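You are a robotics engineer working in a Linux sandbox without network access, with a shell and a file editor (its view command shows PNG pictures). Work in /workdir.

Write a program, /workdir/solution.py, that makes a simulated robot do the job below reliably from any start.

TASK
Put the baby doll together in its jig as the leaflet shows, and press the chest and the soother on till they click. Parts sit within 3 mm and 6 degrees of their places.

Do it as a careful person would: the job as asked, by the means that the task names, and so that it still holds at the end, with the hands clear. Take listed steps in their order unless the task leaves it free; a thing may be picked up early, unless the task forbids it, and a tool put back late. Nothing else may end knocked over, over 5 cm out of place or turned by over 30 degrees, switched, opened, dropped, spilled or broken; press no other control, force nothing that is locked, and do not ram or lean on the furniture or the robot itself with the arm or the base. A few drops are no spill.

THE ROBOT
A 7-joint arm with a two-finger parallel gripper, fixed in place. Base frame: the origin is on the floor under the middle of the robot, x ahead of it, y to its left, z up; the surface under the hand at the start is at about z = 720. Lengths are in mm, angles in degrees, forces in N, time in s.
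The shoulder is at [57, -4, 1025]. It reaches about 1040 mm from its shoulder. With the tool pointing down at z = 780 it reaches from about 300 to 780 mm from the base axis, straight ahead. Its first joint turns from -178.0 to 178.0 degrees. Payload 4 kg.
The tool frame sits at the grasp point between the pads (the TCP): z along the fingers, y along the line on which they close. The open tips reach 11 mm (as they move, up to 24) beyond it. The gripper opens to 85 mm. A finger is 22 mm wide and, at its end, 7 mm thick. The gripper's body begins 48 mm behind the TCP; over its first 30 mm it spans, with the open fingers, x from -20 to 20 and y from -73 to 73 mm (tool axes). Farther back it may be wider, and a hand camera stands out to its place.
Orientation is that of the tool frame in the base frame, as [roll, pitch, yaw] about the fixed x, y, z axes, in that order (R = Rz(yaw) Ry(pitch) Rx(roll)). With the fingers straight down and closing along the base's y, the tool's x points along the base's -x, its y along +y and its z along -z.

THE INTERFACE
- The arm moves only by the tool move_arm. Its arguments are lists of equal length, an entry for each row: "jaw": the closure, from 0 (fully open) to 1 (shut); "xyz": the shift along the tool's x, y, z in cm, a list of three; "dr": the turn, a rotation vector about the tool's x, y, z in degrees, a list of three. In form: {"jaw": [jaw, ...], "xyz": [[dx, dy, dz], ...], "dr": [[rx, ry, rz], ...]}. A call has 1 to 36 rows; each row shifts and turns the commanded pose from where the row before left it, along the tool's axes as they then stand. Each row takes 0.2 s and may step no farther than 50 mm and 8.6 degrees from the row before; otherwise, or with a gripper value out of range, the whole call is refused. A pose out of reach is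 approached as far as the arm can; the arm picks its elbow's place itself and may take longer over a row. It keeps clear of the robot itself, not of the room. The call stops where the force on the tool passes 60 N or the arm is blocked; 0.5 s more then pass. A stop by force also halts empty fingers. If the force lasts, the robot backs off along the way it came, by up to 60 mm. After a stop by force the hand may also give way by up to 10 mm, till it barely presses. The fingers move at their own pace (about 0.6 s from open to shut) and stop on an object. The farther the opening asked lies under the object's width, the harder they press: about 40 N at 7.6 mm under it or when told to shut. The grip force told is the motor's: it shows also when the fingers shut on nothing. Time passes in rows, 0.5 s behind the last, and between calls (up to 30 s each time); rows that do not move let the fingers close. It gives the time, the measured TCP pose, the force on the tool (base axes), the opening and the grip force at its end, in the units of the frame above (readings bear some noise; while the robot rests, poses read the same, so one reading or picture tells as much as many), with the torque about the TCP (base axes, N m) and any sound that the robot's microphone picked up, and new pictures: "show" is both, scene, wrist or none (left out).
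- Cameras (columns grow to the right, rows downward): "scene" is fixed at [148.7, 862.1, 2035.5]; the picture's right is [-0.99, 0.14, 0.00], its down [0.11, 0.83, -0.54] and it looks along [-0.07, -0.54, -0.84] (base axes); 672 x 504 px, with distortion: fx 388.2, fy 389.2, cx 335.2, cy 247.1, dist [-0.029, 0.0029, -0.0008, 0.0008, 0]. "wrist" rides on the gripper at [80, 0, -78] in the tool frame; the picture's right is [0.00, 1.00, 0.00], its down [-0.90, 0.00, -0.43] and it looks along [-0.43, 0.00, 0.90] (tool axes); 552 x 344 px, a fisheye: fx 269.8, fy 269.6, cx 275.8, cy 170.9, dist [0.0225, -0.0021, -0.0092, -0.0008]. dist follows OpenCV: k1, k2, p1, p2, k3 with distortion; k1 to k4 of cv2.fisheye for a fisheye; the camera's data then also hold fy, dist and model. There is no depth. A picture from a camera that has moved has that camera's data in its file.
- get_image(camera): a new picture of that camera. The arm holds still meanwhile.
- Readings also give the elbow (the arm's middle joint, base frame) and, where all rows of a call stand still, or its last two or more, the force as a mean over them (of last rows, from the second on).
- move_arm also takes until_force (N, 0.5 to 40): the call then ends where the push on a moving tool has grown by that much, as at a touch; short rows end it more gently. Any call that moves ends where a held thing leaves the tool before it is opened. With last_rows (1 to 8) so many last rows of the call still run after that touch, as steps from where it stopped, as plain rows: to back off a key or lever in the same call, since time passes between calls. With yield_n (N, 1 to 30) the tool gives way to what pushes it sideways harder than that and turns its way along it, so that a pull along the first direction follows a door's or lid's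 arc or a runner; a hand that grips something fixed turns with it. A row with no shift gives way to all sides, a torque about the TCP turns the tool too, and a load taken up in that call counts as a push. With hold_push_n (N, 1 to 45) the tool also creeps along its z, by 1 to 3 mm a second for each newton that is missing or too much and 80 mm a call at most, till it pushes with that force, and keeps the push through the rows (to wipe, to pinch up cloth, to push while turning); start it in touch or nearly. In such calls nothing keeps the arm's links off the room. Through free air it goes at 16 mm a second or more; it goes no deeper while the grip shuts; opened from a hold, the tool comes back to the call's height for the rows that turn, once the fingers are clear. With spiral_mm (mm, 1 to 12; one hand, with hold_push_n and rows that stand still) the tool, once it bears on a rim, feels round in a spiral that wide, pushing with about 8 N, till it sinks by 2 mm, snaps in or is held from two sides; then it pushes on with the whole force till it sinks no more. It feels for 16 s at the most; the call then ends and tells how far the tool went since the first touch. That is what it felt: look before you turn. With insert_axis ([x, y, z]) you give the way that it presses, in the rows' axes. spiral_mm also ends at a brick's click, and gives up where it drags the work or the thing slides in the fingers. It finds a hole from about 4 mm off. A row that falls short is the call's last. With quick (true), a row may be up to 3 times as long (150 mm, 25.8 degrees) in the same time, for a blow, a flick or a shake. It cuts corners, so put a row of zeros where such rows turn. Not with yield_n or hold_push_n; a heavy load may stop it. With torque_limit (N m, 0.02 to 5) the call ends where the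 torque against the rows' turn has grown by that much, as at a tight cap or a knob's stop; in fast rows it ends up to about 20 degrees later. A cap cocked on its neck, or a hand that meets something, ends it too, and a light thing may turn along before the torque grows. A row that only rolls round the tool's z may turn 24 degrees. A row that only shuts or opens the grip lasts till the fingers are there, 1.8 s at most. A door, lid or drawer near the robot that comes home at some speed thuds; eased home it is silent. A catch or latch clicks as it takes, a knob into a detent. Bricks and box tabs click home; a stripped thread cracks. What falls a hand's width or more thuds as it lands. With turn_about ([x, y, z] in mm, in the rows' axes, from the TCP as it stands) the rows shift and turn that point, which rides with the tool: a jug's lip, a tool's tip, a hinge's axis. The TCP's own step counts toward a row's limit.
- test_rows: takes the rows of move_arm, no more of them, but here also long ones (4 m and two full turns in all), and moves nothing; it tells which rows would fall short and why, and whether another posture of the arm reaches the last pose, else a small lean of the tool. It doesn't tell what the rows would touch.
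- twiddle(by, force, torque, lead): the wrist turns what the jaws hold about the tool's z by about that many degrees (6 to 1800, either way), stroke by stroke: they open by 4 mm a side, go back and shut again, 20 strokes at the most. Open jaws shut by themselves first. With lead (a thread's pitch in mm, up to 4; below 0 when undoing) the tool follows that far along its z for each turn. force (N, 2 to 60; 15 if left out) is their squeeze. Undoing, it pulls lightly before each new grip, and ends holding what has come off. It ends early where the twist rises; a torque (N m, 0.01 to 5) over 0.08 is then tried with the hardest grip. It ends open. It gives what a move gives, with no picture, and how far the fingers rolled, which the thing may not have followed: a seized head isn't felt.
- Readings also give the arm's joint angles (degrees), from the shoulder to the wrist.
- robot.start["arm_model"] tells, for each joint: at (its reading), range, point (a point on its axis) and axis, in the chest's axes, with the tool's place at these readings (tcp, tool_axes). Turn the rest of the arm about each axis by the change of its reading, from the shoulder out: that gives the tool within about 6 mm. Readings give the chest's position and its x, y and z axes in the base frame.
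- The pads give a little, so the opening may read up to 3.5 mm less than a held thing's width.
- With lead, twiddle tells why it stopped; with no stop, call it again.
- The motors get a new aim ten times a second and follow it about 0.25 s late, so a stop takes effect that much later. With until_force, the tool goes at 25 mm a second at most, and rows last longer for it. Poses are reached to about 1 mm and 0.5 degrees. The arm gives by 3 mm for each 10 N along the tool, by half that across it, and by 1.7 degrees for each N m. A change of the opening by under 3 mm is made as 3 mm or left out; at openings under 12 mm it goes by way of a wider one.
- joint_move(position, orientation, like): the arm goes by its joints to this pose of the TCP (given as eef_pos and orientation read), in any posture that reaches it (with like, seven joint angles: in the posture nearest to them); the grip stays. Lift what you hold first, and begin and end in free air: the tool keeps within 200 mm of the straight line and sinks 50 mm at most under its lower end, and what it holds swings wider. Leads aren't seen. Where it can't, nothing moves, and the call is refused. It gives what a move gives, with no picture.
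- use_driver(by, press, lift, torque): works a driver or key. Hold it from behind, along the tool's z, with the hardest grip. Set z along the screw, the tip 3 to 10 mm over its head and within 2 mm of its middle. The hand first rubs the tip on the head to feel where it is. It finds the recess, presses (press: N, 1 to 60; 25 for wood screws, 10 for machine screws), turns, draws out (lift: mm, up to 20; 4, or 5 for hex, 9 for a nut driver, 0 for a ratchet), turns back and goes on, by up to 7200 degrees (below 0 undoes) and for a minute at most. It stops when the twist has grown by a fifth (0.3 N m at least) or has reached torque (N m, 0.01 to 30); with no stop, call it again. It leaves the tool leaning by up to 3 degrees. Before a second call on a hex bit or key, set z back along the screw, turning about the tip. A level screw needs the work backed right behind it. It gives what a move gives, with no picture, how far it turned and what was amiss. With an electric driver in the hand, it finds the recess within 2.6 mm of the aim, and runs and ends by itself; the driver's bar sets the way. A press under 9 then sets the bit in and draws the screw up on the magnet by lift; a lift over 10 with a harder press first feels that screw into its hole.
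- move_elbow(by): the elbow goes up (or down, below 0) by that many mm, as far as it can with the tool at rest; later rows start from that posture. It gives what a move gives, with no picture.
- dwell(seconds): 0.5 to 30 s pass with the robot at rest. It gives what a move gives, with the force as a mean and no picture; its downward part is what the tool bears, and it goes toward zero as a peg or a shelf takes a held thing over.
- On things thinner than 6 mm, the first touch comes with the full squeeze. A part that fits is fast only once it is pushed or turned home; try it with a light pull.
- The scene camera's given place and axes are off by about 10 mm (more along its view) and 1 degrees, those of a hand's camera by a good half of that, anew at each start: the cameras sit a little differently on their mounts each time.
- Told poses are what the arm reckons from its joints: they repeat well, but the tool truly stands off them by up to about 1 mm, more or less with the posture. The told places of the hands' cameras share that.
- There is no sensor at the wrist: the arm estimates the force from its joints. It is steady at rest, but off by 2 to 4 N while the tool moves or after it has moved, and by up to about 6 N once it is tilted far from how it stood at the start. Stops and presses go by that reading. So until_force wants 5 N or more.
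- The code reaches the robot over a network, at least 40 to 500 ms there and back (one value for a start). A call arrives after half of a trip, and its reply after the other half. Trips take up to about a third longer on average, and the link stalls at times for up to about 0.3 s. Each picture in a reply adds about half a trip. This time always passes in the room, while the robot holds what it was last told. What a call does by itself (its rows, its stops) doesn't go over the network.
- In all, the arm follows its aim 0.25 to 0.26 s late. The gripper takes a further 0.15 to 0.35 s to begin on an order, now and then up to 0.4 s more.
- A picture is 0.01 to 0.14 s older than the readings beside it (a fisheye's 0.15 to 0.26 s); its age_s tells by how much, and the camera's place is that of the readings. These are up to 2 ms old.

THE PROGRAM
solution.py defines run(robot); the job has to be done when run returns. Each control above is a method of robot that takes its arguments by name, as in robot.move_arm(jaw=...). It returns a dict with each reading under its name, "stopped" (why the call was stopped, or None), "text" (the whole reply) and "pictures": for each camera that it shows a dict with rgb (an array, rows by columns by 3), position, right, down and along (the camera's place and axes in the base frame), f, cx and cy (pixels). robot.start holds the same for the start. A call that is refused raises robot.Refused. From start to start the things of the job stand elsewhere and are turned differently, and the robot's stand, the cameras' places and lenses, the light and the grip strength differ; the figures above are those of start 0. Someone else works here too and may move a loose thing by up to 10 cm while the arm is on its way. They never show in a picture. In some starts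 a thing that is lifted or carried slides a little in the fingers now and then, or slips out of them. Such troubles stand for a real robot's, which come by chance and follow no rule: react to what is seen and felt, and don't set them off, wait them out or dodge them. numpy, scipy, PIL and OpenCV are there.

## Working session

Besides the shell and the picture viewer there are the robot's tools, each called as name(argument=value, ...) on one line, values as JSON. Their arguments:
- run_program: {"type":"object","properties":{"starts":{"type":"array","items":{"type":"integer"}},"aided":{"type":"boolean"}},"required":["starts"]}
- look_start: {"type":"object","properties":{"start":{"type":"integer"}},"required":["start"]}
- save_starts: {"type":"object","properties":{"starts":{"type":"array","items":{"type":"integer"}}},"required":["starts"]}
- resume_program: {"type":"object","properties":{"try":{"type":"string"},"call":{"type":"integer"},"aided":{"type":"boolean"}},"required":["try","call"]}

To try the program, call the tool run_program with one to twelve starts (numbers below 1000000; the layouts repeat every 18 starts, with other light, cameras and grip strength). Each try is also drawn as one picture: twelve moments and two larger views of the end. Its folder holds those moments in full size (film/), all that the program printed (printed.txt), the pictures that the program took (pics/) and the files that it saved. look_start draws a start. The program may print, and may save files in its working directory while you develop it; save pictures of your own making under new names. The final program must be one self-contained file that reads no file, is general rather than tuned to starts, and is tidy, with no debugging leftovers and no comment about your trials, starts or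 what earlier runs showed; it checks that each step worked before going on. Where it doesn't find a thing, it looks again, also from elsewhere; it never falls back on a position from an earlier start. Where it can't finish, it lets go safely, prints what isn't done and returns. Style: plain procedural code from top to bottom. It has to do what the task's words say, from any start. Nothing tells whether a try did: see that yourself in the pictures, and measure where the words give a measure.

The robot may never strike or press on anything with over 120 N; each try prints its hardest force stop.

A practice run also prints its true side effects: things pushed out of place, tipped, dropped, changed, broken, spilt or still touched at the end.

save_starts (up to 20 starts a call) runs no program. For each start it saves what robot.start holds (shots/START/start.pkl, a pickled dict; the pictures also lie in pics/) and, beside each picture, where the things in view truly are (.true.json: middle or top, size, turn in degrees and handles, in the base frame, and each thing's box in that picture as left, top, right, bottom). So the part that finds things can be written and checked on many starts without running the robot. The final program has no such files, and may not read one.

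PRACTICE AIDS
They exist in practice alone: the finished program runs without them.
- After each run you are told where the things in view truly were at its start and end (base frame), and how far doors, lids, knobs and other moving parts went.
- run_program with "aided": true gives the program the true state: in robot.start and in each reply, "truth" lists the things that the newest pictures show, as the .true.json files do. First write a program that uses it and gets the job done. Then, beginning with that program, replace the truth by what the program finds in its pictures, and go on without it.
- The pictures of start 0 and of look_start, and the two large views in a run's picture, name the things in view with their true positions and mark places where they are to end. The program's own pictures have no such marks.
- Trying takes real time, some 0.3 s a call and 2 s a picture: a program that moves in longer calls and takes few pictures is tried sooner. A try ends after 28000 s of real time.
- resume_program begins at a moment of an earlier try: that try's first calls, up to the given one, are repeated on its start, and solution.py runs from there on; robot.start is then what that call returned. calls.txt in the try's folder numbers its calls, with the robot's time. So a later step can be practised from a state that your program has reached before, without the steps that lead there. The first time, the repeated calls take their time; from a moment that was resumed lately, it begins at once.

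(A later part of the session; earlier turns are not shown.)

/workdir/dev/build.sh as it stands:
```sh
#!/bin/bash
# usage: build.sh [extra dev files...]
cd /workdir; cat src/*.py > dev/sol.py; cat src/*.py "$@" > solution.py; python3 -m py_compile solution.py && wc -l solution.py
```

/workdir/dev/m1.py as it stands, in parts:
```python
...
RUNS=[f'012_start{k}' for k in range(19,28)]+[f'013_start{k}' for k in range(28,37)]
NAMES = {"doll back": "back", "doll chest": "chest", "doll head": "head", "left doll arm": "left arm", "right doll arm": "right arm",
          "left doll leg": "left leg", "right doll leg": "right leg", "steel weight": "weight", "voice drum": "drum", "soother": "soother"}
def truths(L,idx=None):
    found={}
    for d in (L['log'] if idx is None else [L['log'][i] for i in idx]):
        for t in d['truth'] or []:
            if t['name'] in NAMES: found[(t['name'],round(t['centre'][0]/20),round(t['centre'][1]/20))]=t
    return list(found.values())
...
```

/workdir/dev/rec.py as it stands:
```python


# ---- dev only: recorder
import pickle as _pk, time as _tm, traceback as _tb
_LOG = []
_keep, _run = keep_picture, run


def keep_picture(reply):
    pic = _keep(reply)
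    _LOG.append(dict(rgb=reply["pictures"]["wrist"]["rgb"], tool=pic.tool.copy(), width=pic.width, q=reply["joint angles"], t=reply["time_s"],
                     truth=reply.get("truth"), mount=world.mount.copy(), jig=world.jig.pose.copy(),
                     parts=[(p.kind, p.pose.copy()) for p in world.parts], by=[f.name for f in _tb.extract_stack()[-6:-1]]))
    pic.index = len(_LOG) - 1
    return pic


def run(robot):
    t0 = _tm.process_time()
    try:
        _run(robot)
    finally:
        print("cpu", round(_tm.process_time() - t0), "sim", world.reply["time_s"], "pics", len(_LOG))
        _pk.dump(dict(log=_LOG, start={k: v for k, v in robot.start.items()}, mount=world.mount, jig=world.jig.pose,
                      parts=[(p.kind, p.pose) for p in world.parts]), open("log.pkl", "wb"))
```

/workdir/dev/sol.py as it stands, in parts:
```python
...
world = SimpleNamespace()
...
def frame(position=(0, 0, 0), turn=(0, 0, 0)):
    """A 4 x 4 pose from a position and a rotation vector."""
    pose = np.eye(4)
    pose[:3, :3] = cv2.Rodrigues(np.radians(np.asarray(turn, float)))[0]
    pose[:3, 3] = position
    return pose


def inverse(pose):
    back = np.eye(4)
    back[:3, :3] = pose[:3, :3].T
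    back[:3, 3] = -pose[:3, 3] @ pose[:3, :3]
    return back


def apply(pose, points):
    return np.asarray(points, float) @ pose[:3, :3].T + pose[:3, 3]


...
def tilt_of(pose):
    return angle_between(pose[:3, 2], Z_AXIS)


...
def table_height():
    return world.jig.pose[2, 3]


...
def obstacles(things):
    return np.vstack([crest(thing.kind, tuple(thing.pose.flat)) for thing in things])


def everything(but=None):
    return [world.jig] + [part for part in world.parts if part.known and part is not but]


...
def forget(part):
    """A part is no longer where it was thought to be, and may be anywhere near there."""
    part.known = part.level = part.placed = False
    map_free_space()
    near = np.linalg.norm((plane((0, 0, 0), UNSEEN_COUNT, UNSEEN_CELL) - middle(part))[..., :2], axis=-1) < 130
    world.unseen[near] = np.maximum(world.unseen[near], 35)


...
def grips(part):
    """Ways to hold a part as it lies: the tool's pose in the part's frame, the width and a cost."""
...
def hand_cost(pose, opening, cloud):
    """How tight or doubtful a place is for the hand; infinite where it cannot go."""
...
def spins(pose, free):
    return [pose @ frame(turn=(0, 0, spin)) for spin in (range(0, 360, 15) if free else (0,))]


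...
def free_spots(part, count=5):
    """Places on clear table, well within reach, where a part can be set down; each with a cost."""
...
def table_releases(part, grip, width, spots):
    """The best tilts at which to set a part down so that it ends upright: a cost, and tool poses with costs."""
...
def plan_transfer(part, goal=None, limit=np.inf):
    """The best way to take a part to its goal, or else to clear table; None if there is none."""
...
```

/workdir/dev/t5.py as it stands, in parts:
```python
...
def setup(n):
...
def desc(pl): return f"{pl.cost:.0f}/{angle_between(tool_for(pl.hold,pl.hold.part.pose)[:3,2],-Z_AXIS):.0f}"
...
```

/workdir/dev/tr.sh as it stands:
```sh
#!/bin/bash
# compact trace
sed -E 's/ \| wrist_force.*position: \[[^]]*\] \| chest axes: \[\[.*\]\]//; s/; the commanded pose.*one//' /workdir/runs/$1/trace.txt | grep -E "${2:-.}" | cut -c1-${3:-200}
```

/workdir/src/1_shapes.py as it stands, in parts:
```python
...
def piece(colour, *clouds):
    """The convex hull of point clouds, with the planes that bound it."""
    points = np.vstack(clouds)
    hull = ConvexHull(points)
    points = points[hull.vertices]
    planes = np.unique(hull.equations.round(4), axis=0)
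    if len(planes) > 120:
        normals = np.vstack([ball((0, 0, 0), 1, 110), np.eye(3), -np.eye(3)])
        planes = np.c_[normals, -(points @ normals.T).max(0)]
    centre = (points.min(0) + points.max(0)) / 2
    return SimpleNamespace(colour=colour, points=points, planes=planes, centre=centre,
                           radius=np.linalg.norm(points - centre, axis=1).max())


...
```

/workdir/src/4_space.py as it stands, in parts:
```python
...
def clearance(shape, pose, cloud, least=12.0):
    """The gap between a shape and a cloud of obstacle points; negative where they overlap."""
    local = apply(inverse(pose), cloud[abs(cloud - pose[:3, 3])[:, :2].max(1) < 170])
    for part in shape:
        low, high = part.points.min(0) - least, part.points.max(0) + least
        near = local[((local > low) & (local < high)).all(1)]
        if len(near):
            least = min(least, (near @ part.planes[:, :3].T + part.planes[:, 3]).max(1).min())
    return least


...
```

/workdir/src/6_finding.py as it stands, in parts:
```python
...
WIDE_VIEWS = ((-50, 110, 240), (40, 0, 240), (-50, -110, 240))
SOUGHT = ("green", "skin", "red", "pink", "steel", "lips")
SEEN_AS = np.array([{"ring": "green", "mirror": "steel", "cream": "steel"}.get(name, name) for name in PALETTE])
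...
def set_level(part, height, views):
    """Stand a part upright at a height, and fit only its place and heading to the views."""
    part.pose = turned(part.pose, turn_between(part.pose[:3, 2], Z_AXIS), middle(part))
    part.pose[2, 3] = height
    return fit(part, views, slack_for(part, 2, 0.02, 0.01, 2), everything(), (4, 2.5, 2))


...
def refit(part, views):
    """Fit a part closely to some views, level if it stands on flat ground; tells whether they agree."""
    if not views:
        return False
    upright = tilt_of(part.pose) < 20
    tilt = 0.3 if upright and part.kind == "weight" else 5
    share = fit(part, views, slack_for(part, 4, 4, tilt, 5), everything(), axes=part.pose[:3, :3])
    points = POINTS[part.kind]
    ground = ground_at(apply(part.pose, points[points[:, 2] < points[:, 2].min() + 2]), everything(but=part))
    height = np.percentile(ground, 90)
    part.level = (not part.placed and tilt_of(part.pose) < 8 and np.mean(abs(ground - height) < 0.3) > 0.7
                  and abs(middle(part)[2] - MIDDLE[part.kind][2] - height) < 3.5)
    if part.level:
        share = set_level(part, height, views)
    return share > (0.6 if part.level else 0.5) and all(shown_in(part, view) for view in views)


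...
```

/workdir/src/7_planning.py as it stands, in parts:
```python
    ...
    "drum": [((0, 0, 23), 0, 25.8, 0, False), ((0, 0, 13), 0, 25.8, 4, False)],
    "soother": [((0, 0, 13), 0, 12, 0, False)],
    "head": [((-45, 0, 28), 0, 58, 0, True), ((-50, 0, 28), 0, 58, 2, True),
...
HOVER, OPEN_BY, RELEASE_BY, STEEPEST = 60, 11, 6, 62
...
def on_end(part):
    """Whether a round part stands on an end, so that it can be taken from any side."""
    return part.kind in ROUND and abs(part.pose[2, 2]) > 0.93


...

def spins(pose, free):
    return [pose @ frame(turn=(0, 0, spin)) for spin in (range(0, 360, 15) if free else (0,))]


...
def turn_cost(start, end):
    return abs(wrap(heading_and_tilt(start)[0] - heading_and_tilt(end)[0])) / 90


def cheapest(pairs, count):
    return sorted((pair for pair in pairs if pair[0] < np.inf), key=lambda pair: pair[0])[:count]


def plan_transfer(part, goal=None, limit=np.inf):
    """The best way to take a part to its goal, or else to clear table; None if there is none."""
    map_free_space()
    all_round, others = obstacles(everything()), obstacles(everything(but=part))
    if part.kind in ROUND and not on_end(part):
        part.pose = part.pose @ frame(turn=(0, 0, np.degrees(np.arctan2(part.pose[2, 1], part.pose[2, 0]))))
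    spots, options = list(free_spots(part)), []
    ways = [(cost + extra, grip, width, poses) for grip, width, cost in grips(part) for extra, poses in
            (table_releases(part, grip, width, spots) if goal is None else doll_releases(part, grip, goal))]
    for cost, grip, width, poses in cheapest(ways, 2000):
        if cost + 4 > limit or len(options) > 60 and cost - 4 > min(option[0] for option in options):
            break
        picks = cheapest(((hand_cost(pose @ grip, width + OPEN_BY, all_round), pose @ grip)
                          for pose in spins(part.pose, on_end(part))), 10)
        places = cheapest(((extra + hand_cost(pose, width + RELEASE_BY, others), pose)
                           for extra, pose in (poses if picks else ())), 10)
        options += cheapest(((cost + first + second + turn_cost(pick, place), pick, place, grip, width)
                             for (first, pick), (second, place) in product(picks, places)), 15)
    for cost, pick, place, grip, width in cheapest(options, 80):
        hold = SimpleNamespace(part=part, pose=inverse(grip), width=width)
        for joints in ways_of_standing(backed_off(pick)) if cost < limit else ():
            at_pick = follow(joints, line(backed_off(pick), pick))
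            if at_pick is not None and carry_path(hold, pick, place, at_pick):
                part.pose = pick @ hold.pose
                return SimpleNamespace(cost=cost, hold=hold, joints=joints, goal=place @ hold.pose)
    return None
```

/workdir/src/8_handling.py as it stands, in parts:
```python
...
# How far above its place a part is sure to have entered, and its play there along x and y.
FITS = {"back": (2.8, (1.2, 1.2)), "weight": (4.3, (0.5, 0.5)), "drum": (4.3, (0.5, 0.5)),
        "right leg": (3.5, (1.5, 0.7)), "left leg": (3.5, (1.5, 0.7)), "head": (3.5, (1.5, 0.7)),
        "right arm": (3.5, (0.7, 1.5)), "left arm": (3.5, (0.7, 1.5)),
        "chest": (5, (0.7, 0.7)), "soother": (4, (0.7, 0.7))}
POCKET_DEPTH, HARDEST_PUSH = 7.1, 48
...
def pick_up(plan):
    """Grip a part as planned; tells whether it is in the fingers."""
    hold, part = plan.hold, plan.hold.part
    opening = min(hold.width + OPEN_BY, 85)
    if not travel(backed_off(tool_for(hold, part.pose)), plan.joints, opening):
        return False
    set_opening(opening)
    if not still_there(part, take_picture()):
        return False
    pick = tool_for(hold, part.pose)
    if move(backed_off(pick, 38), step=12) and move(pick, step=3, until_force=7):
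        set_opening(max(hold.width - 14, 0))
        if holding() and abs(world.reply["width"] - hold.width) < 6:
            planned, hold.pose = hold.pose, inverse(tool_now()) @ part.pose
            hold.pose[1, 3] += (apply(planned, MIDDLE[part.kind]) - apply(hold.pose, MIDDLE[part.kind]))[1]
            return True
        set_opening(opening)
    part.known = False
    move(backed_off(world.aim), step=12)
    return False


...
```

```bash
cd /workdir && dev/tr.sh 014_start14 . 190 | head -50; echo; dev/tr.sh 014_start0 "EXAM|lower|INSERT|PUSH|send|SEARCH|FORGET|PLAN|not|fail" 150
```

```text
[32 p6] CAL 0.87 [707.7, 192.4, 719.9] r[0.0, -0.0, -89.9] [75.6, 0.3, -76.7]
[56 p12] CAL 0.88 [707.8, 192.5, 719.8] r[0.0, -0.0, -90.1] [75.6, 0.7, -76.7]
[56 p12] SEARCH 480 False False 9s weight False t0 ERR [-530.0, -64.0, -720.0] yaw  truetilt 0
[56 p12] SEARCH 480 True True 7s weight True t90 ERR [322.3, -202.3, -6.2] yaw  truetilt 0
[82 p14]   fit refit back 2 sc 0.91 mv [-0.5, 0.4, 0.7] [0.4, -0.4, -0.1] ERR [-0.6, -0.2, 0.2] yaw 0.3 truetilt 0
[82 p14]   fit set_level back 2 sc 0.93 mv [0.0, 0.0, 0.0] [-0.0, -0.0, -0.0] ERR [-0.6, -0.2, 0.1] yaw 0.3 truetilt 0
[82 p14] EXAM back True level at [560.0, 430.0, 732.0] tilt 0
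[91 p16]   fit refit soother 2 sc 0.99 mv [-0.0, 0.3, 0.5] [-0.1, -1.1, 0.0] ERR [-0.3, -0.1, -0.4] yaw  truetilt 0
[91 p16]   fit set_level soother 2 sc 1.00 mv [-0.1, 0.0, 0.0] [0.0, -0.0, -0.0] ERR [-0.4, -0.1, -1.5] yaw  truetilt 0
[91 p16] EXAM soother True level at [758.0, 183.0, 733.0] tilt 0
[91 p16] PLAN soother aside 4.0s None
[103 p18]   fit refit back 2 sc 0.92 mv [0.2, -0.1, 0.1] [0.1, 0.0, -0.0] ERR [-0.4, -0.2, 0.2] yaw 0.3 truetilt 0
[103 p18]   fit set_level back 2 sc 0.92 mv [-0.0, 0.0, 0.0] [0.0, 0.0, 0.0] ERR [-0.4, -0.2, 0.1] yaw 0.3 truetilt 0
[103 p18] EXAM back True level at [561.0, 430.0, 732.0] tilt 0
[111 p20]   fit refit soother 2 sc 1.00 mv [0.0, 0.3, 1.8] [-0.3, -0.5, 0.0] ERR [-0.3, 0.1, 0.3] yaw  truetilt 0
[111 p20]   fit set_level soother 2 sc 0.92 mv [-0.0, 0.1, 0.0] [0.0, -0.0, 0.0] ERR [-0.3, 0.2, -1.5] yaw  truetilt 0
[111 p20] EXAM soother True level at [758.0, 183.0, 733.0] tilt 0
[111 p20] PLAN soother aside 4.0s None
[123 p22]   fit refit back 2 sc 0.92 mv [-0.4, -0.1, 0.1] [-0.2, -0.2, 0.1] ERR [-0.8, -0.4, 0.2] yaw 0.3 truetilt 0
[123 p22]   fit set_level back 2 sc 0.92 mv [0.0, -0.0, 0.0] [-0.0, -0.0, -0.0] ERR [-0.8, -0.4, 0.1] yaw 0.3 truetilt 0
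[123 p22] EXAM back True level at [560.0, 430.0, 732.0] tilt 0
[131 p24]   fit refit soother 2 sc 0.99 mv [0.0, -0.1, 1.3] [-0.3, -0.7, -0.0] ERR [-0.3, 0.1, -0.1] yaw  truetilt 0
[131 p24]   fit set_level soother 2 sc 0.96 mv [0.0, 0.1, 0.0] [-0.0, -0.0, -0.0] ERR [-0.3, 0.3, -1.5] yaw  truetilt 0
[131 p24] EXAM soother True level at [758.0, 183.0, 733.0] tilt 0
[131 p24] PLAN soother aside 4.0s None
[143 p26]   fit refit back 2 sc 0.89 mv [0.3, 0.2, 0.2] [-0.3, -0.1, -0.0] ERR [-0.5, -0.2, 0.3] yaw 0.3 truetilt 0
[143 p26]   fit set_level back 2 sc 0.90 mv [0.0, 0.0, 0.0] [-0.0, 0.0, 0.0] ERR [-0.5, -0.2, 0.1] yaw 0.3 truetilt 0
[143 p26] EXAM back True level at [561.0, 430.0, 732.0] tilt 0
[151 p28]   fit refit soother 2 sc 1.00 mv [-0.0, -0.3, 1.5] [-0.3, -0.7, 0.0] ERR [-0.3, -0.0, 0.0] yaw  truetilt 0
[151 p28]   fit set_level soother 2 sc 0.97 mv [0.0, -0.0, 0.0] [-0.0, -0.0, -0.0] ERR [-0.3, -0.0, -1.5] yaw  truetilt 0
[151 p28] EXAM soother True level at [758.0, 183.0, 733.0] tilt 0
[151 p28] PLAN soother aside 4.2s None
[163 p30]   fit refit back 2 sc 0.92 mv [-0.1, 0.0, 0.0] [0.1, -0.0, 0.0] ERR [-0.6, -0.2, 0.1] yaw 0.3 truetilt 0
[163 p30]   fit set_level back 2 sc 0.92 mv [-0.0, -0.0, 0.0] [0.0, 0.0, 0.0] ERR [-0.6, -0.2, 0.1] yaw 0.3 truetilt 0
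[163 p30] EXAM back True level at [560.0, 430.0, 732.0] tilt 0
[172 p32]   fit refit soother 2 sc 0.99 mv [-0.1, 0.0, 2.4] [-0.2, -0.4, -0.0] ERR [-0.4, 0.0, 0.9] yaw  truetilt 0
[172 p32]   fit set_level soother 2 sc 0.69 mv [-0.0, 0.3, 0.0] [-0.0, -0.0, -0.0] ERR [-0.4, 0.3, -1.5] yaw  truetilt 0
[172 p32] EXAM soother True level at [758.0, 183.0, 733.0] tilt 0
[172 p32] PLAN soother aside 4.4s None
[184 p34]   fit refit back 2 sc 0.91 mv [-0.1, 0.1, 0.4] [-0.0, -0.2, -0.0] ERR [-0.7, -0.1, 0.5] yaw 0.3 truetilt 0
[184 p34]   fit set_level back 2 sc 0.90 mv [0.0, 0.0, 0.0] [-0.0, -0.0, 0.0] ERR [-0.7, -0.1, 0.1] yaw 0.3 truetilt 0
[184 p34] EXAM back True level at [560.0, 430.0, 732.0] tilt 0
[192 p36]   fit refit soother 2 sc 1.00 mv [0.1, -0.3, 1.0] [-0.3, -0.7, 0.0] ERR [-0.3, 0.0, -0.4] yaw  truetilt 0
[192 p36]   fit set_level soother 2 sc 1.00 mv [-0.0, 0.0, 0.0] [-0.0, -0.0, -0.0] ERR [-0.3, 0.1, -1.5] yaw  truetilt 0
[192 p36] EXAM soother True level at [758.0, 183.0, 733.0] tilt 0
[192 p36] PLAN soother aside 4.4s None
[205 p38]   fit refit back 2 sc 0.90 mv [0.2, 0.1, 0.4] [-0.0, -0.0, -0.0] ERR [-0.5, -0.0, 0.5] yaw 0.3 truetilt 0
[205 p38]   fit set_level back 2 sc 0.91 mv [-0.0, 0.0, 0.0] [0.0, -0.0, -0.0] ERR [-0.5, 0.0, 0.1] yaw 0.3 truetilt 0
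[205 p38] EXAM back True level at [560.0, 430.0, 732.0] tilt 0
[213 p40]   fit refit soother 2 sc 0.99 mv [-0.0, -0.1, 1.1] [-0.5, -0.4, 0.0] ERR [-0.3, -0.1, -0.4] yaw  truetilt 0

[63 p12] SEARCH 480 False True 10s
[82 p14] EXAM back True level at [642.0, 245.0, 732.0] tilt 0
[82 p14] PLAN back doll 0.3s cost 6 pick [640.0, 245.0, 748.0] h12 t0 grip [2.0, -0.0, 27.8] place [658.0, 41.0, 761.0] h90 t0 parttilt 0
[110 p16]   lower [0.76, 0.01, 3.17] F [0.1, 0.7, 0.7] w 58.1
[117 p16]   lower [0.96, -0.08, -0.13] F [0.9, -0.1, -0.2] w 58.1
[117 p16] INSERT back True [0.45, -0.07, -0.12] ray [0.01, -0.57, -0.82]
[129 p18] EXAM back True  OFF [0.2, 0.7, -0.7] [-0.0, -0.4, -0.0]
[138 p20] EXAM weight True level at [702.0, -101.0, 733.0] tilt 0
[138 p20] PLAN weight doll 6.9s cost 9 pick [702.0, -101.0, 765.0] h-30 t0 grip [0.0, 0.0, 45.1] place [670.0, 28.0, 781.0] h45 t0 parttilt 0
[180 p24] SEARCH 130 True True 1s weight True t0 ERR [-0.3, 0.6, -0.7] yaw  truetilt 0
[191 p26] EXAM weight True level at [680.0, -194.0, 733.0] tilt 0
[191 p26] PLAN weight doll 6.7s cost 8 pick [680.0, -194.0, 765.0] h-0 t0 grip [0.0, 0.0, 45.1] place [670.0, 28.0, 781.0] h45 t0 parttilt 0
[227 p28]   lower [0.02, 0.08, 0.31] F [-1.8, -1.1, -1.0] w 16.0
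[227 p28] INSERT weight True [-0.04, -0.09, 0.31] ray [-0.36, -0.39, -0.85]
[240 p30] EXAM weight True  OFF [0.3, 0.1, 0.5] [-0.3, 0.0, 135.2]
[248 p32] EXAM weight True level at [548.0, -29.0, 733.0] tilt 0
[248 p32] PLAN weight doll 9.1s cost 12 pick [544.0, -26.0, 762.0] h-30 t0 grip [-5.0, 0.0, 41.6] place [643.0, 30.0, 778.0] h-30 t0 parttilt 0
[287 p34]   lower [0.25, -0.13, 0.01] F [0.1, 0.5, 0.7] w 16.0
[287 p34] INSERT weight True [0.26, -0.12, 0.01] ray [-0.45, 0.24, -0.86]
[302 p36] EXAM weight True  OFF [0.1, -0.0, 0.2] [-0.0, -0.0, 60.2]
[311 p38] EXAM drum True level at [629.0, -115.0, 733.0] tilt 0
[311 p38] PLAN drum doll 9.8s cost 15 pick [629.0, -114.0, 766.0] h90 t12 grip [0.8, 0.0, 46.1] place [659.0, 56.0, 782.0] h90 t12 parttilt 0
[349 p40]   lower [-0.48, 0.33, 0.19] F [-0.8, -0.2, 1.9] w 25.7
[349 p40] INSERT drum True [-0.48, 0.33, 0.19] ray [0.01, -0.66, -0.75]
[362 p42] EXAM drum True  OFF [0.0, -0.0, 0.2] [0.3, 0.2, -179.9]
[371 p44] EXAM right leg True level at [519.0, -218.0, 735.0] tilt 0
[371 p44] PLAN right leg doll 0.4s cost 7 pick [518.0, -211.0, 749.0] h-131 t0 grip [37.0, -7.7, 29.1] place [636.0, -25.0, 765.0] h-115 t0 parttilt 0
[404 p46]   lower [-0.78, 0.79, 0.61] F [-1.2, 0.4, -0.1] w 23.0
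[404 p46] INSERT right leg True [-0.85, 0.78, 0.58] ray [0.26, 0.5, -0.83]
[418 p48] EXAM right leg True  OFF [-0.8, -0.4, -0.0] [-0.1, 0.8, -0.1]
[427 p50] EXAM left leg True level at [620.0, -237.0, 735.0] tilt 0
[427 p50] PLAN left leg doll 0.4s cost 8 pick [621.0, -230.0, 750.0] h128 t0 grip [37.0, 7.7, 29.6] place [678.0, -26.0, 765.0] h115 t0 parttilt 0
[461 p52]   lower [-0.65, 0.15, 0.21] F [-1.2, 1.3, 0.5] w 23.0
[461 p52] INSERT left leg True [-0.83, 0.04, 0.13] ray [0.24, -0.57, -0.78]
[474 p54] EXAM left leg True  OFF [0.2, -0.1, 0.3] [1.0, 0.6, 0.4]
[484 p56] EXAM right arm True level at [487.0, 141.0, 729.0] tilt 0
[484 p56] PLAN right arm doll 0.5s cost 18 pick [483.0, 155.0, 747.0] h-174 t0 grip [0.3, -21.5, 27.1] place [614.0, 64.0, 766.0] h4 t0 parttilt 0
[515 p58]   lower [0.0, 0.03, 0.52] F [-1.1, -0.5, 1.7] w 18.3
[515 p58] INSERT right arm True [0.01, -0.0, 0.52] ray [-0.6, 0.06, -0.8]
[529 p60] EXAM right arm True  OFF [-0.1, -0.4, 0.6] [0.0, 0.4, 0.3]
[541 p62] EXAM left arm True level at [752.0, 213.0, 729.0] tilt 0
[541 p62] PLAN left arm doll 0.1s None
[541 p62] PLAN left arm aside 3.2s cost 28 pick [766.0, 215.0, 744.0] h17 t12 grip [-0.3, 24.2, 24.2] place [623.0, 276.0, 745.0] h30 t12 parttilt 0
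[569 p63]   lower [-0.62, -0.69, -0.05] F [-0.8, -0.9, -0.1] w 48.8
[584 p65] EXAM left arm True level at [609.0, 269.0, 729.0] tilt 0
[584 p65] PLAN left arm doll 0.5s cost 19 pick [623.0, 276.0, 749.0] h-64 t12 grip [0.5, 24.6, 28.4] place [705.0, 64.0, 767.0] h176 t12 parttilt 0
[622 p67]   lower [0.53, 0.42, 0.73] F [1.6, -0.3, 0.2] w 17.9
[622 p67] INSERT left arm True [0.48, 0.32, 0.77] ray [0.41, 0.11, -0.9]
[637 p69] EXAM left arm True  OFF [-0.3, 1.5, 0.3] [-0.5, 0.8, -0.8]
[646 p71] EXAM head True level at [511.0, 47.0, 749.0] tilt 0
[646 p71] PLAN head doll 0.4s cost 5 pick [502.0, 48.0, 756.0] h-9 t0 grip [-45.0, 0.0, 36.2] place [658.0, 119.0, 763.0] h-90 t0 parttilt 0
[675 p73]   lower [0.19, -0.67, 0.71] F [-0.3, 0.9, -0.7] w 58.5
[675 p73] INSERT head True [0.31, -0.8, 0.87] ray [-0.02, 0.57, -0.82]
[689 p75] EXAM head True  OFF [0.5, 0.6, 0.0] [0.3, -0.0, -0.0]
[709 p79] EXAM chest True level at [749.0, 323.0, 728.0] tilt 0
[709 p79] PLAN chest doll 0.3s cost 13 pick [752.0, 323.0, 743.0] h7 t12 grip [2.2, 0.0, 23.0] place [658.0, 41.0, 776.0] h-91 t12 parttilt 0
[738 p81]   lower [0.47, 0.21, 1.17] F [-0.7, 3.2, 2.1] w 58.1
[738 p81] INSERT chest True [0.36, 0.08, 1.16] ray [-0.01, 0.44, -0.9]
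[751 p83] EXAM chest True  OFF [-0.3, -0.6, 1.6] [0.8, 0.2, -0.2]
[761 p83]   lower [0.55, 0.69, -0.92] F [-0.1, 1.7, 1.9] w 0.0
[766 p83]   send g STOP  ['heard: snap'] at [658.0, 43.0, 792.0] F [-1.7, 1.4, 11.6] w 0.0
[767 p83] PUSH True [657.5, 43.3, 792.3] [0.4, 0.5, 3.6]
[778 p85] EXAM chest True  OFF [-0.1, -0.2, 0.3] [0.8, -0.3, -0.1]
[788 p87] EXAM soother True level at [764.0, 48.0, 728.0] tilt 0
[788 p87] PLAN soother doll 6.2s cost 9 pick [764.0, 48.0, 753.0] h150 t0 grip [0.0, 0.0, 32.7] place [659.0, 99.0, 811.0] h105 t0 parttilt 0
[825 p89]   lower [1.04, 0.24, 4.67] F [-0.3, 1.2, 1.7] w 12.5
[832 p89]   lower [0.56, 0.04, 0.48] F [0.2, 1.0, 2.0] w 12.5
[835 p89]   send g STOP  ['heard: snap'] at [659.0, 99.0, 810.0] F [0.1, 1.5, 4.4] w 12.5
[836 p89] PUSH True [658.8, 99.4, 809.9] [-0.7, -0.6, 0.4]
[836 p89] INSERT soother True [-0.34, 0.15, -0.72] ray [0.16, -0.53, -0.83]
[849 p91] EXAM soother True  OFF [-0.3, 0.2, -0.3] [-1.9, 0.9, -164.9]
```

View /workdir/runs/014_start0/film.png

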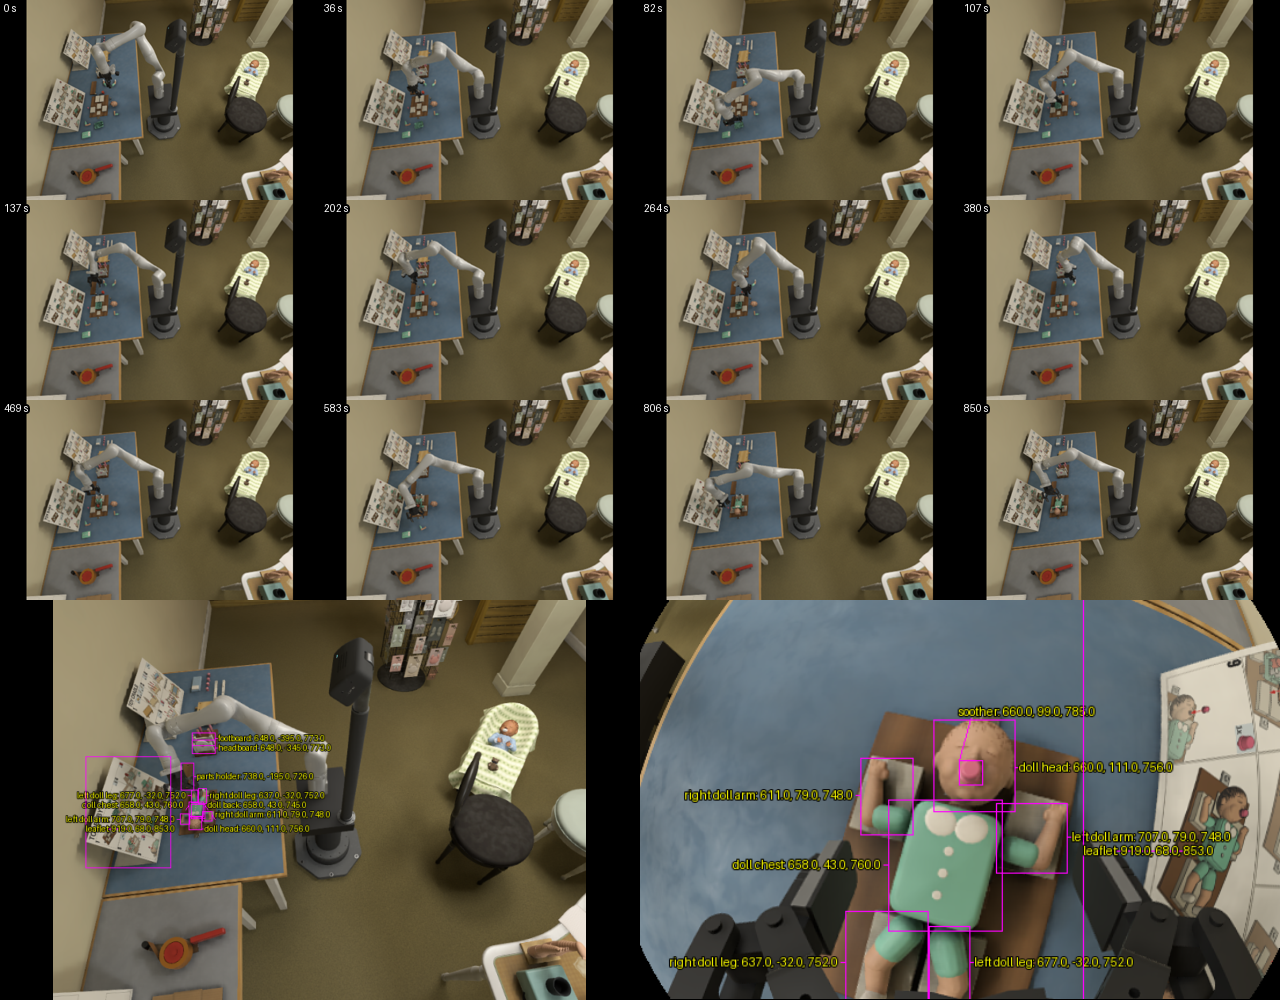

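```bash
cd /workdir/dev; cat > t9.py <<'E'
from t5 import *
for n in RUNS:
    L=setup(n); out=[]
    for t in truths(L):
        if t['foot_top_z'][0]>720.6 or t['tilt']>1:
            out.append((NAMES[t['name']],t['foot_top_z'],t['tilt'],apply(inverse(world.jig.pose),t['centre']).round().tolist()[:2]))
    print(n[-2:],*out)
L=setup(RUNS[13]); p=world.parts[-1]
C=sol.carry_path; W=sol.ways_of_standing
def cp(h,a,b,j):
    r=C(h,a,b,j); print('carry',a[:3,3].round(),b[:3,3].round(),round(tilt_of(b)),r is not None); return r
sol.carry_path=cp
print(list(free_spots(p)))
print(plan_transfer(p))
cloud=obstacles(everything())
for g,w,c in sorted(grips(p),key=lambda g:g[2])[:8]:
    print(g[:3,3].round(1),round(c,1),[round(hand_cost(q@g,w+11,cloud)) if hand_cost(q@g,w+11,cloud)<1e3 else None for q in spins(p.pose,True)][::2],[round(c,1) for c,_ in table_releases(p,g,w,[])])
E
python3 t9.py 2>&1 | cut -c1-250 | head -50
```

```text
19 ('drum', [725.0, 751.0], 0, [87.0, 57.0]) ('soother', [723.0, 744.0], 18, [-33.0, 28.0])
20 ('soother', [725.0, 742.0], 0, [92.0, -57.0])
21
22 ('weight', [732.0, 758.0], 0, [187.0, 70.0])
23
24 ('weight', [732.0, 758.0], 0, [-25.0, 18.0])
25 ('weight', [725.0, 751.0], 0, [64.0, -52.0])
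26 ('weight', [727.0, 753.0], 0, [-58.0, -7.0]) ('drum', [725.0, 751.0], 0, [73.0, 81.0]) ('soother', [725.0, 742.0], 0, [30.0, -75.0])
27 ('soother', [725.0, 742.0], 0, [87.0, -68.0])
28 ('weight', [725.0, 751.0], 0, [22.0, 66.0]) ('drum', [725.0, 751.0], 0, [101.0, 65.0]) ('soother', [725.0, 742.0], 0, [47.0, -74.0])
29 ('drum', [715.0, 751.0], 90, [170.0, 29.0])
30 ('drum', [725.0, 753.0], 4, [-61.0, -21.0])
31 ('drum', [725.0, 751.0], 0, [46.0, -79.0])
32 ('weight', [717.0, 739.0], 90, [330.0, 145.0]) ('soother', [725.0, 742.0], 0, [9.0, 50.0])
33 ('right leg', [719.0, 752.0], 2, [30.0, 101.0]) ('weight', [732.0, 758.0], 0, [20.0, -18.0])
34 ('weight', [725.0, 754.0], 10, [-68.0, -18.0])
35 ('weight', [731.0, 758.0], 3, [-34.0, 27.0])
36
[(np.float64(116.33880677716166), array([690.       , 160.       , 719.3973955])), (np.float64(117.24306288663782), array([660.       , 230.       , 719.3973955])), (np.float64(117.49408904439885), array([700.       ,  90.       , 719.3973955])), (np
None
[ 0.   0.  26.2] 0.0 [None, None, None, None, None, None, None, None, None, None, None, None] [np.float64(7.0), np.float64(25.5), np.float64(26.1)]
[ 0.   0.  27.2] 0.2 [None, None, None, None, None, None, None, None, None, None, None, None] [np.float64(7.0), np.float64(23.5), np.float64(24.1)]
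[ 0.   0.  29.7] 0.7 [None, None, None, None, None, None, None, None, None, None, None, None] [np.float64(7.0), np.float64(22.5), np.float64(23.1)]
[ 0.   0.  30.7] 1.0 [None, None, None, None, None, None, None, None, None, None, None, None] [np.float64(7.0), np.float64(22.5), np.float64(23.1)]
[-5.   0.  26.2] 1.2 [None, None, None, None, None, None, None, None, None, None, None, None] [np.float64(7.0), np.float64(23.4), np.float64(28.1)]
[ 5.   0.  26.2] 1.2 [None, None, None, None, None, None, None, None, None, None, None, None] [np.float64(7.0), np.float64(24.0), np.float64(27.5)]
[-3.2  0.  27.9] 1.2 [None, None, None, None, None, None, None, None, None, None, None, None] [np.float64(7.8), np.float64(21.7), np.float64(27.2)]
[ 3.2  0.  27.9] 1.2 [None, None, None, None, None, None, None, None, None, None, None, None] [np.float64(7.8), np.float64(22.3), np.float64(26.6)]
```

```bash
cd /workdir && python3 - <<'E'
def sub(f,a,b):
    s=open(f).read(); assert s.count(a)==1,(f,a,s.count(a)); open(f,'w').write(s.replace(a,b))
f='src/7_planning.py'
sub(f,'''        picks = cheapest(((hand_cost(pose @ grip, width + OPEN_BY, all_round), pose @ grip)
                          for pose in spins(part.pose, on_end(part))), 10)
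''','''        picks = cheapest((pick_option(pose @ grip, width, all_round) for pose in spins(part.pose, on_end(part))), 10)
''')
sub(f,'''        options += cheapest(((cost + first + second + turn_cost(pick, place), pick, place, grip, width)
                             for (first, pick), (second, place) in product(picks, places)), 15)
    for cost, pick, place, grip, width in cheapest(options, 80):
        hold = SimpleNamespace(part=part, pose=inverse(grip), width=width)''','''        options += cheapest(((cost + first + second + turn_cost(pick, place), pick, place, grip, width, opening)
                             for (first, pick, opening), (second, place) in product(picks, places)), 15)
    for cost, pick, place, grip, width, opening in cheapest(options, 80):
        hold = SimpleNamespace(part=part, pose=inverse(grip), width=width)''')
sub(f,"hold=hold, joints=joints, goal=place @ hold.pose)","hold=hold, opening=opening, joints=joints, goal=place @ hold.pose)")
sub(f,'''def spins(''','''def pick_option(pose, width, cloud):
    """The cost of reaching round a part, the pose and the opening: narrower where there is little room."""
    opening = min(width + OPEN_BY, 85)
    cost = hand_cost(pose, opening, cloud)
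    return (cost, pose, opening) if cost < 12 else min(
        (cost, pose, opening), (5 + hand_cost(pose, width + RELEASE_BY, cloud), pose, width + RELEASE_BY),
        key=lambda option: option[0])


def spins(''')
sub(f,'"soother": [((0, 0, 13), 0, 12, 0, False)]','"soother": [((0, 0, 14), 0, 12, 0, False)]')
f='src/8_handling.py'
sub(f,'''    hold, part = plan.hold, plan.hold.part
    opening = min(hold.width + OPEN_BY, 85)
''','''    hold, part, opening = plan.hold, plan.hold.part, plan.opening
''')
sub(f,'"back": (2.8,','"back": (1.9,'); sub(f,'"soother": (4,','"soother": (2.8,')
sub('src/6_finding.py','share = set_level(part, height, views)','share = set_level(part, height + JIG_BEVEL * (height > table_height()), views)')
sub('src/6_finding.py','SOUGHT = (','JIG_BEVEL = 0.5\nSOUGHT = (')
E
dev/build.sh dev/rec.py dev/trace.py; cd dev; cat > t9.py <<'E'
from t5 import *
L=setup(RUNS[13]); p=world.parts[-1]; t=time.time()
r=plan_transfer(p); print(desc(r),r.opening,inverse(r.hold.pose)[:3,3],r.goal[:3,3],time.time()-t)
import cProfile; p=world.parts[3]; cProfile.run("plan_transfer(p,world.jig.pose@frame((0,0,16)),30)",sort='tottime')
E
python3 t9.py | head -24 | cut -c1-130
```

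```text
1927 solution.py
31/12 18 [-3.22121656e+00  2.44492979e-15  3.39643668e+01] [480.        250.        719.1973955] 15.320686101913452
         4230664 function calls (4156861 primitive calls) in 8.291 seconds

   Ordered by: internal time

   ncalls  tottime  percall  cumtime  percall filename:lineno(function)
   179673    3.623    0.000    3.623    0.000 {method 'reduce' of 'numpy.ufunc' objects}
     4785    1.899    0.000    5.755    0.001 sol.py:860(clearance)
    59783    0.283    0.000    0.293    0.000 sol.py:52(apply)
    24701    0.272    0.000    0.903    0.000 numeric.py:1556(cross)
   148314    0.226    0.000    0.355    0.000 numeric.py:1420(normalize_axis_tuple)
    32152    0.169    0.000    0.169    0.000 {Rodrigues}
    74157    0.152    0.000    0.573    0.000 numeric.py:1482(moveaxis)
    56215    0.135    0.000    0.232    0.000 _linalg.py:2623(norm)
    24603    0.123    0.000    1.299    0.000 sol.py:72(turn_between)
    24603    0.116    0.000    1.657    0.000 sol.py:577(heading_and_tilt)
     4804    0.110    0.000    0.473    0.000 sol.py:899(blind_share)
    31416    0.072    0.000    0.303    0.000 sol.py:37(frame)
    45995    0.063    0.000    0.088    0.000 _twodim_base_impl.py:176(eye)
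    24631    0.062    0.000    0.183    0.000 sol.py:28(unit)
   595678    0.054    0.000    0.054    0.000 {built-in method builtins.len}
   296628    0.043    0.000    0.065    0.000 numeric.py:1469(<genexpr>)
    14536    0.040    0.000    0.106    0.000 shape_base.py:220(vstack)
    14536    0.039    0.000    0.061    0.000 shape_base.py:80(atleast_2d)
Traceback (most recent call last):
  File "/workdir/dev/t9.py", line 4, in <module>
    import cProfile; p=world.parts[3]; cProfile.run("plan_transfer(p,world.jig.pose@frame((0,0,16)),30)",sort='tottime')
                                       ~~~~~~~~~~~~^^^^^^^^^^^^^^^^^^^^^^^^^^^^^^^^^^^^^^^^^^^^^^^^^^^^^^^^^^^^^^^^^^^^^
    return _pyprofile._Utils(Profile).run(statement, filename, sort)
           ~~~~~~~~~~~~~~~~~~~~~~~~~~~~~~^^^^^^^^^^^^^^^^^^^^^^^^^^^
    self._show(prof, filename, sort)
    ~~~~~~~~~~^^^^^^^^^^^^^^^^^^^^^^
    prof.print_stats(sort)
    ~~~~~~~~~~~~~~~~^^^^^^
    pstats.Stats(self).strip_dirs().sort_stats(*sort).print_stats()
    ~~~~~~~~~~~~~~~~~~~~~~~~~~~~~~~~~~~~~~~~~~~~~~~~~~~~~~~~~~~~~^^
    self.print_line(func)
    ~~~~~~~~~~~~~~~^^^^^^
    print(func_std_string(func), file=self.stream)
    ~~~~~^^^^^^^^^^^^^^^^^^^^^^^^^^^^^^^^^^^^^^^^^
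BrokenPipeError: [Errno 32] Broken pipe
```

```bash
cd /workdir && python3 - <<'E'
def sub(f,a,b):
    s=open(f).read(); assert s.count(a)==1,(f,a,s.count(a)); open(f,'w').write(s.replace(a,b))
sub('src/4_space.py','''    local = apply(inverse(pose), cloud[abs(cloud - pose[:3, 3])[:, :2].max(1) < 170])
    for part in shape:
        low, high = part.points.min(0) - least, part.points.max(0) + least
        near = local[((local > low) & (local < high)).all(1)]
''','''    local = apply(inverse(pose), cloud)
    local = local[(local[:, 2] < max(part.high[2] for part in shape) + least) & (abs(local[:, 1]) < 100)]
    for part in shape:
        near = local[((local > part.low - least) & (local < part.high + least)).all(1)]
''')
sub('src/4_space.py','"""The gap between a shape and a cloud','"""The gap between the hand\'s shape and a cloud')
sub('src/1_shapes.py','''    centre = (points.min(0) + points.max(0)) / 2
    return SimpleNamespace(colour=colour, points=points, planes=planes, centre=centre,
                           radius=np.linalg.norm(points - centre, axis=1).max())''','''    low, high = points.min(0), points.max(0)
    return SimpleNamespace(colour=colour, points=points, planes=planes, low=low, high=high, centre=(low + high) / 2,
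                           radius=np.linalg.norm(points - (low + high) / 2, axis=1).max())''')
E
dev/build.sh dev/rec.py dev/trace.py; cd dev; python3 t9.py 2>&1 | head -3 | cut -c1-130
cat > /workdir/dev/sm.sh <<'E'
#!/bin/bash
# summary of runs: sm.sh 015
for d in /workdir/runs/$1_start*; do echo "== $(basename $d) $(tail -2 $d/printed.txt | cut -c1-90 | tr '\n' ' ')"; awk '
/ lower /{n++}
/INSERT/{printf "%s%s:%d%s ", substr($4,1,1), ($4=="left"||$4=="right")?substr($5,1,1):"", n, ($0~/False/)?"F":""; n=0}
/PLAN.* aside/{printf "S(%s)%s ", $4, ($0~/None/)?"None":""; n=-1}
/PICK/{n=0}
/PICK.*False/{printf "pickF "}
/left the tool/{printf "SLIP "}
/FORGET/{printf "forget(%s,%s) ", $4, $NF}
/SETDOWN/{printf "SETDOWN "}
/DRAG/{printf "DRAG "}
/failed/{printf "%sF ", $3}
/PUSH False/{printf "pushF "}
/SEARCH (130|240)/{printf "s%s ", ($0~/True True/)?"":"F"}
/FAILED/{printf "FAILED "}
END{print ""}' $d/trace.txt; done
E
chmod +x /workdir/dev/sm.sh
```

```text
1927 solution.py
31/12 18 [-3.22121656e+00  2.44492979e-15  3.39643668e+01] [480.        250.        719.1973955] 10.510788440704346
         4010554 function calls (3936751 primitive calls) in 5.664 seconds
```

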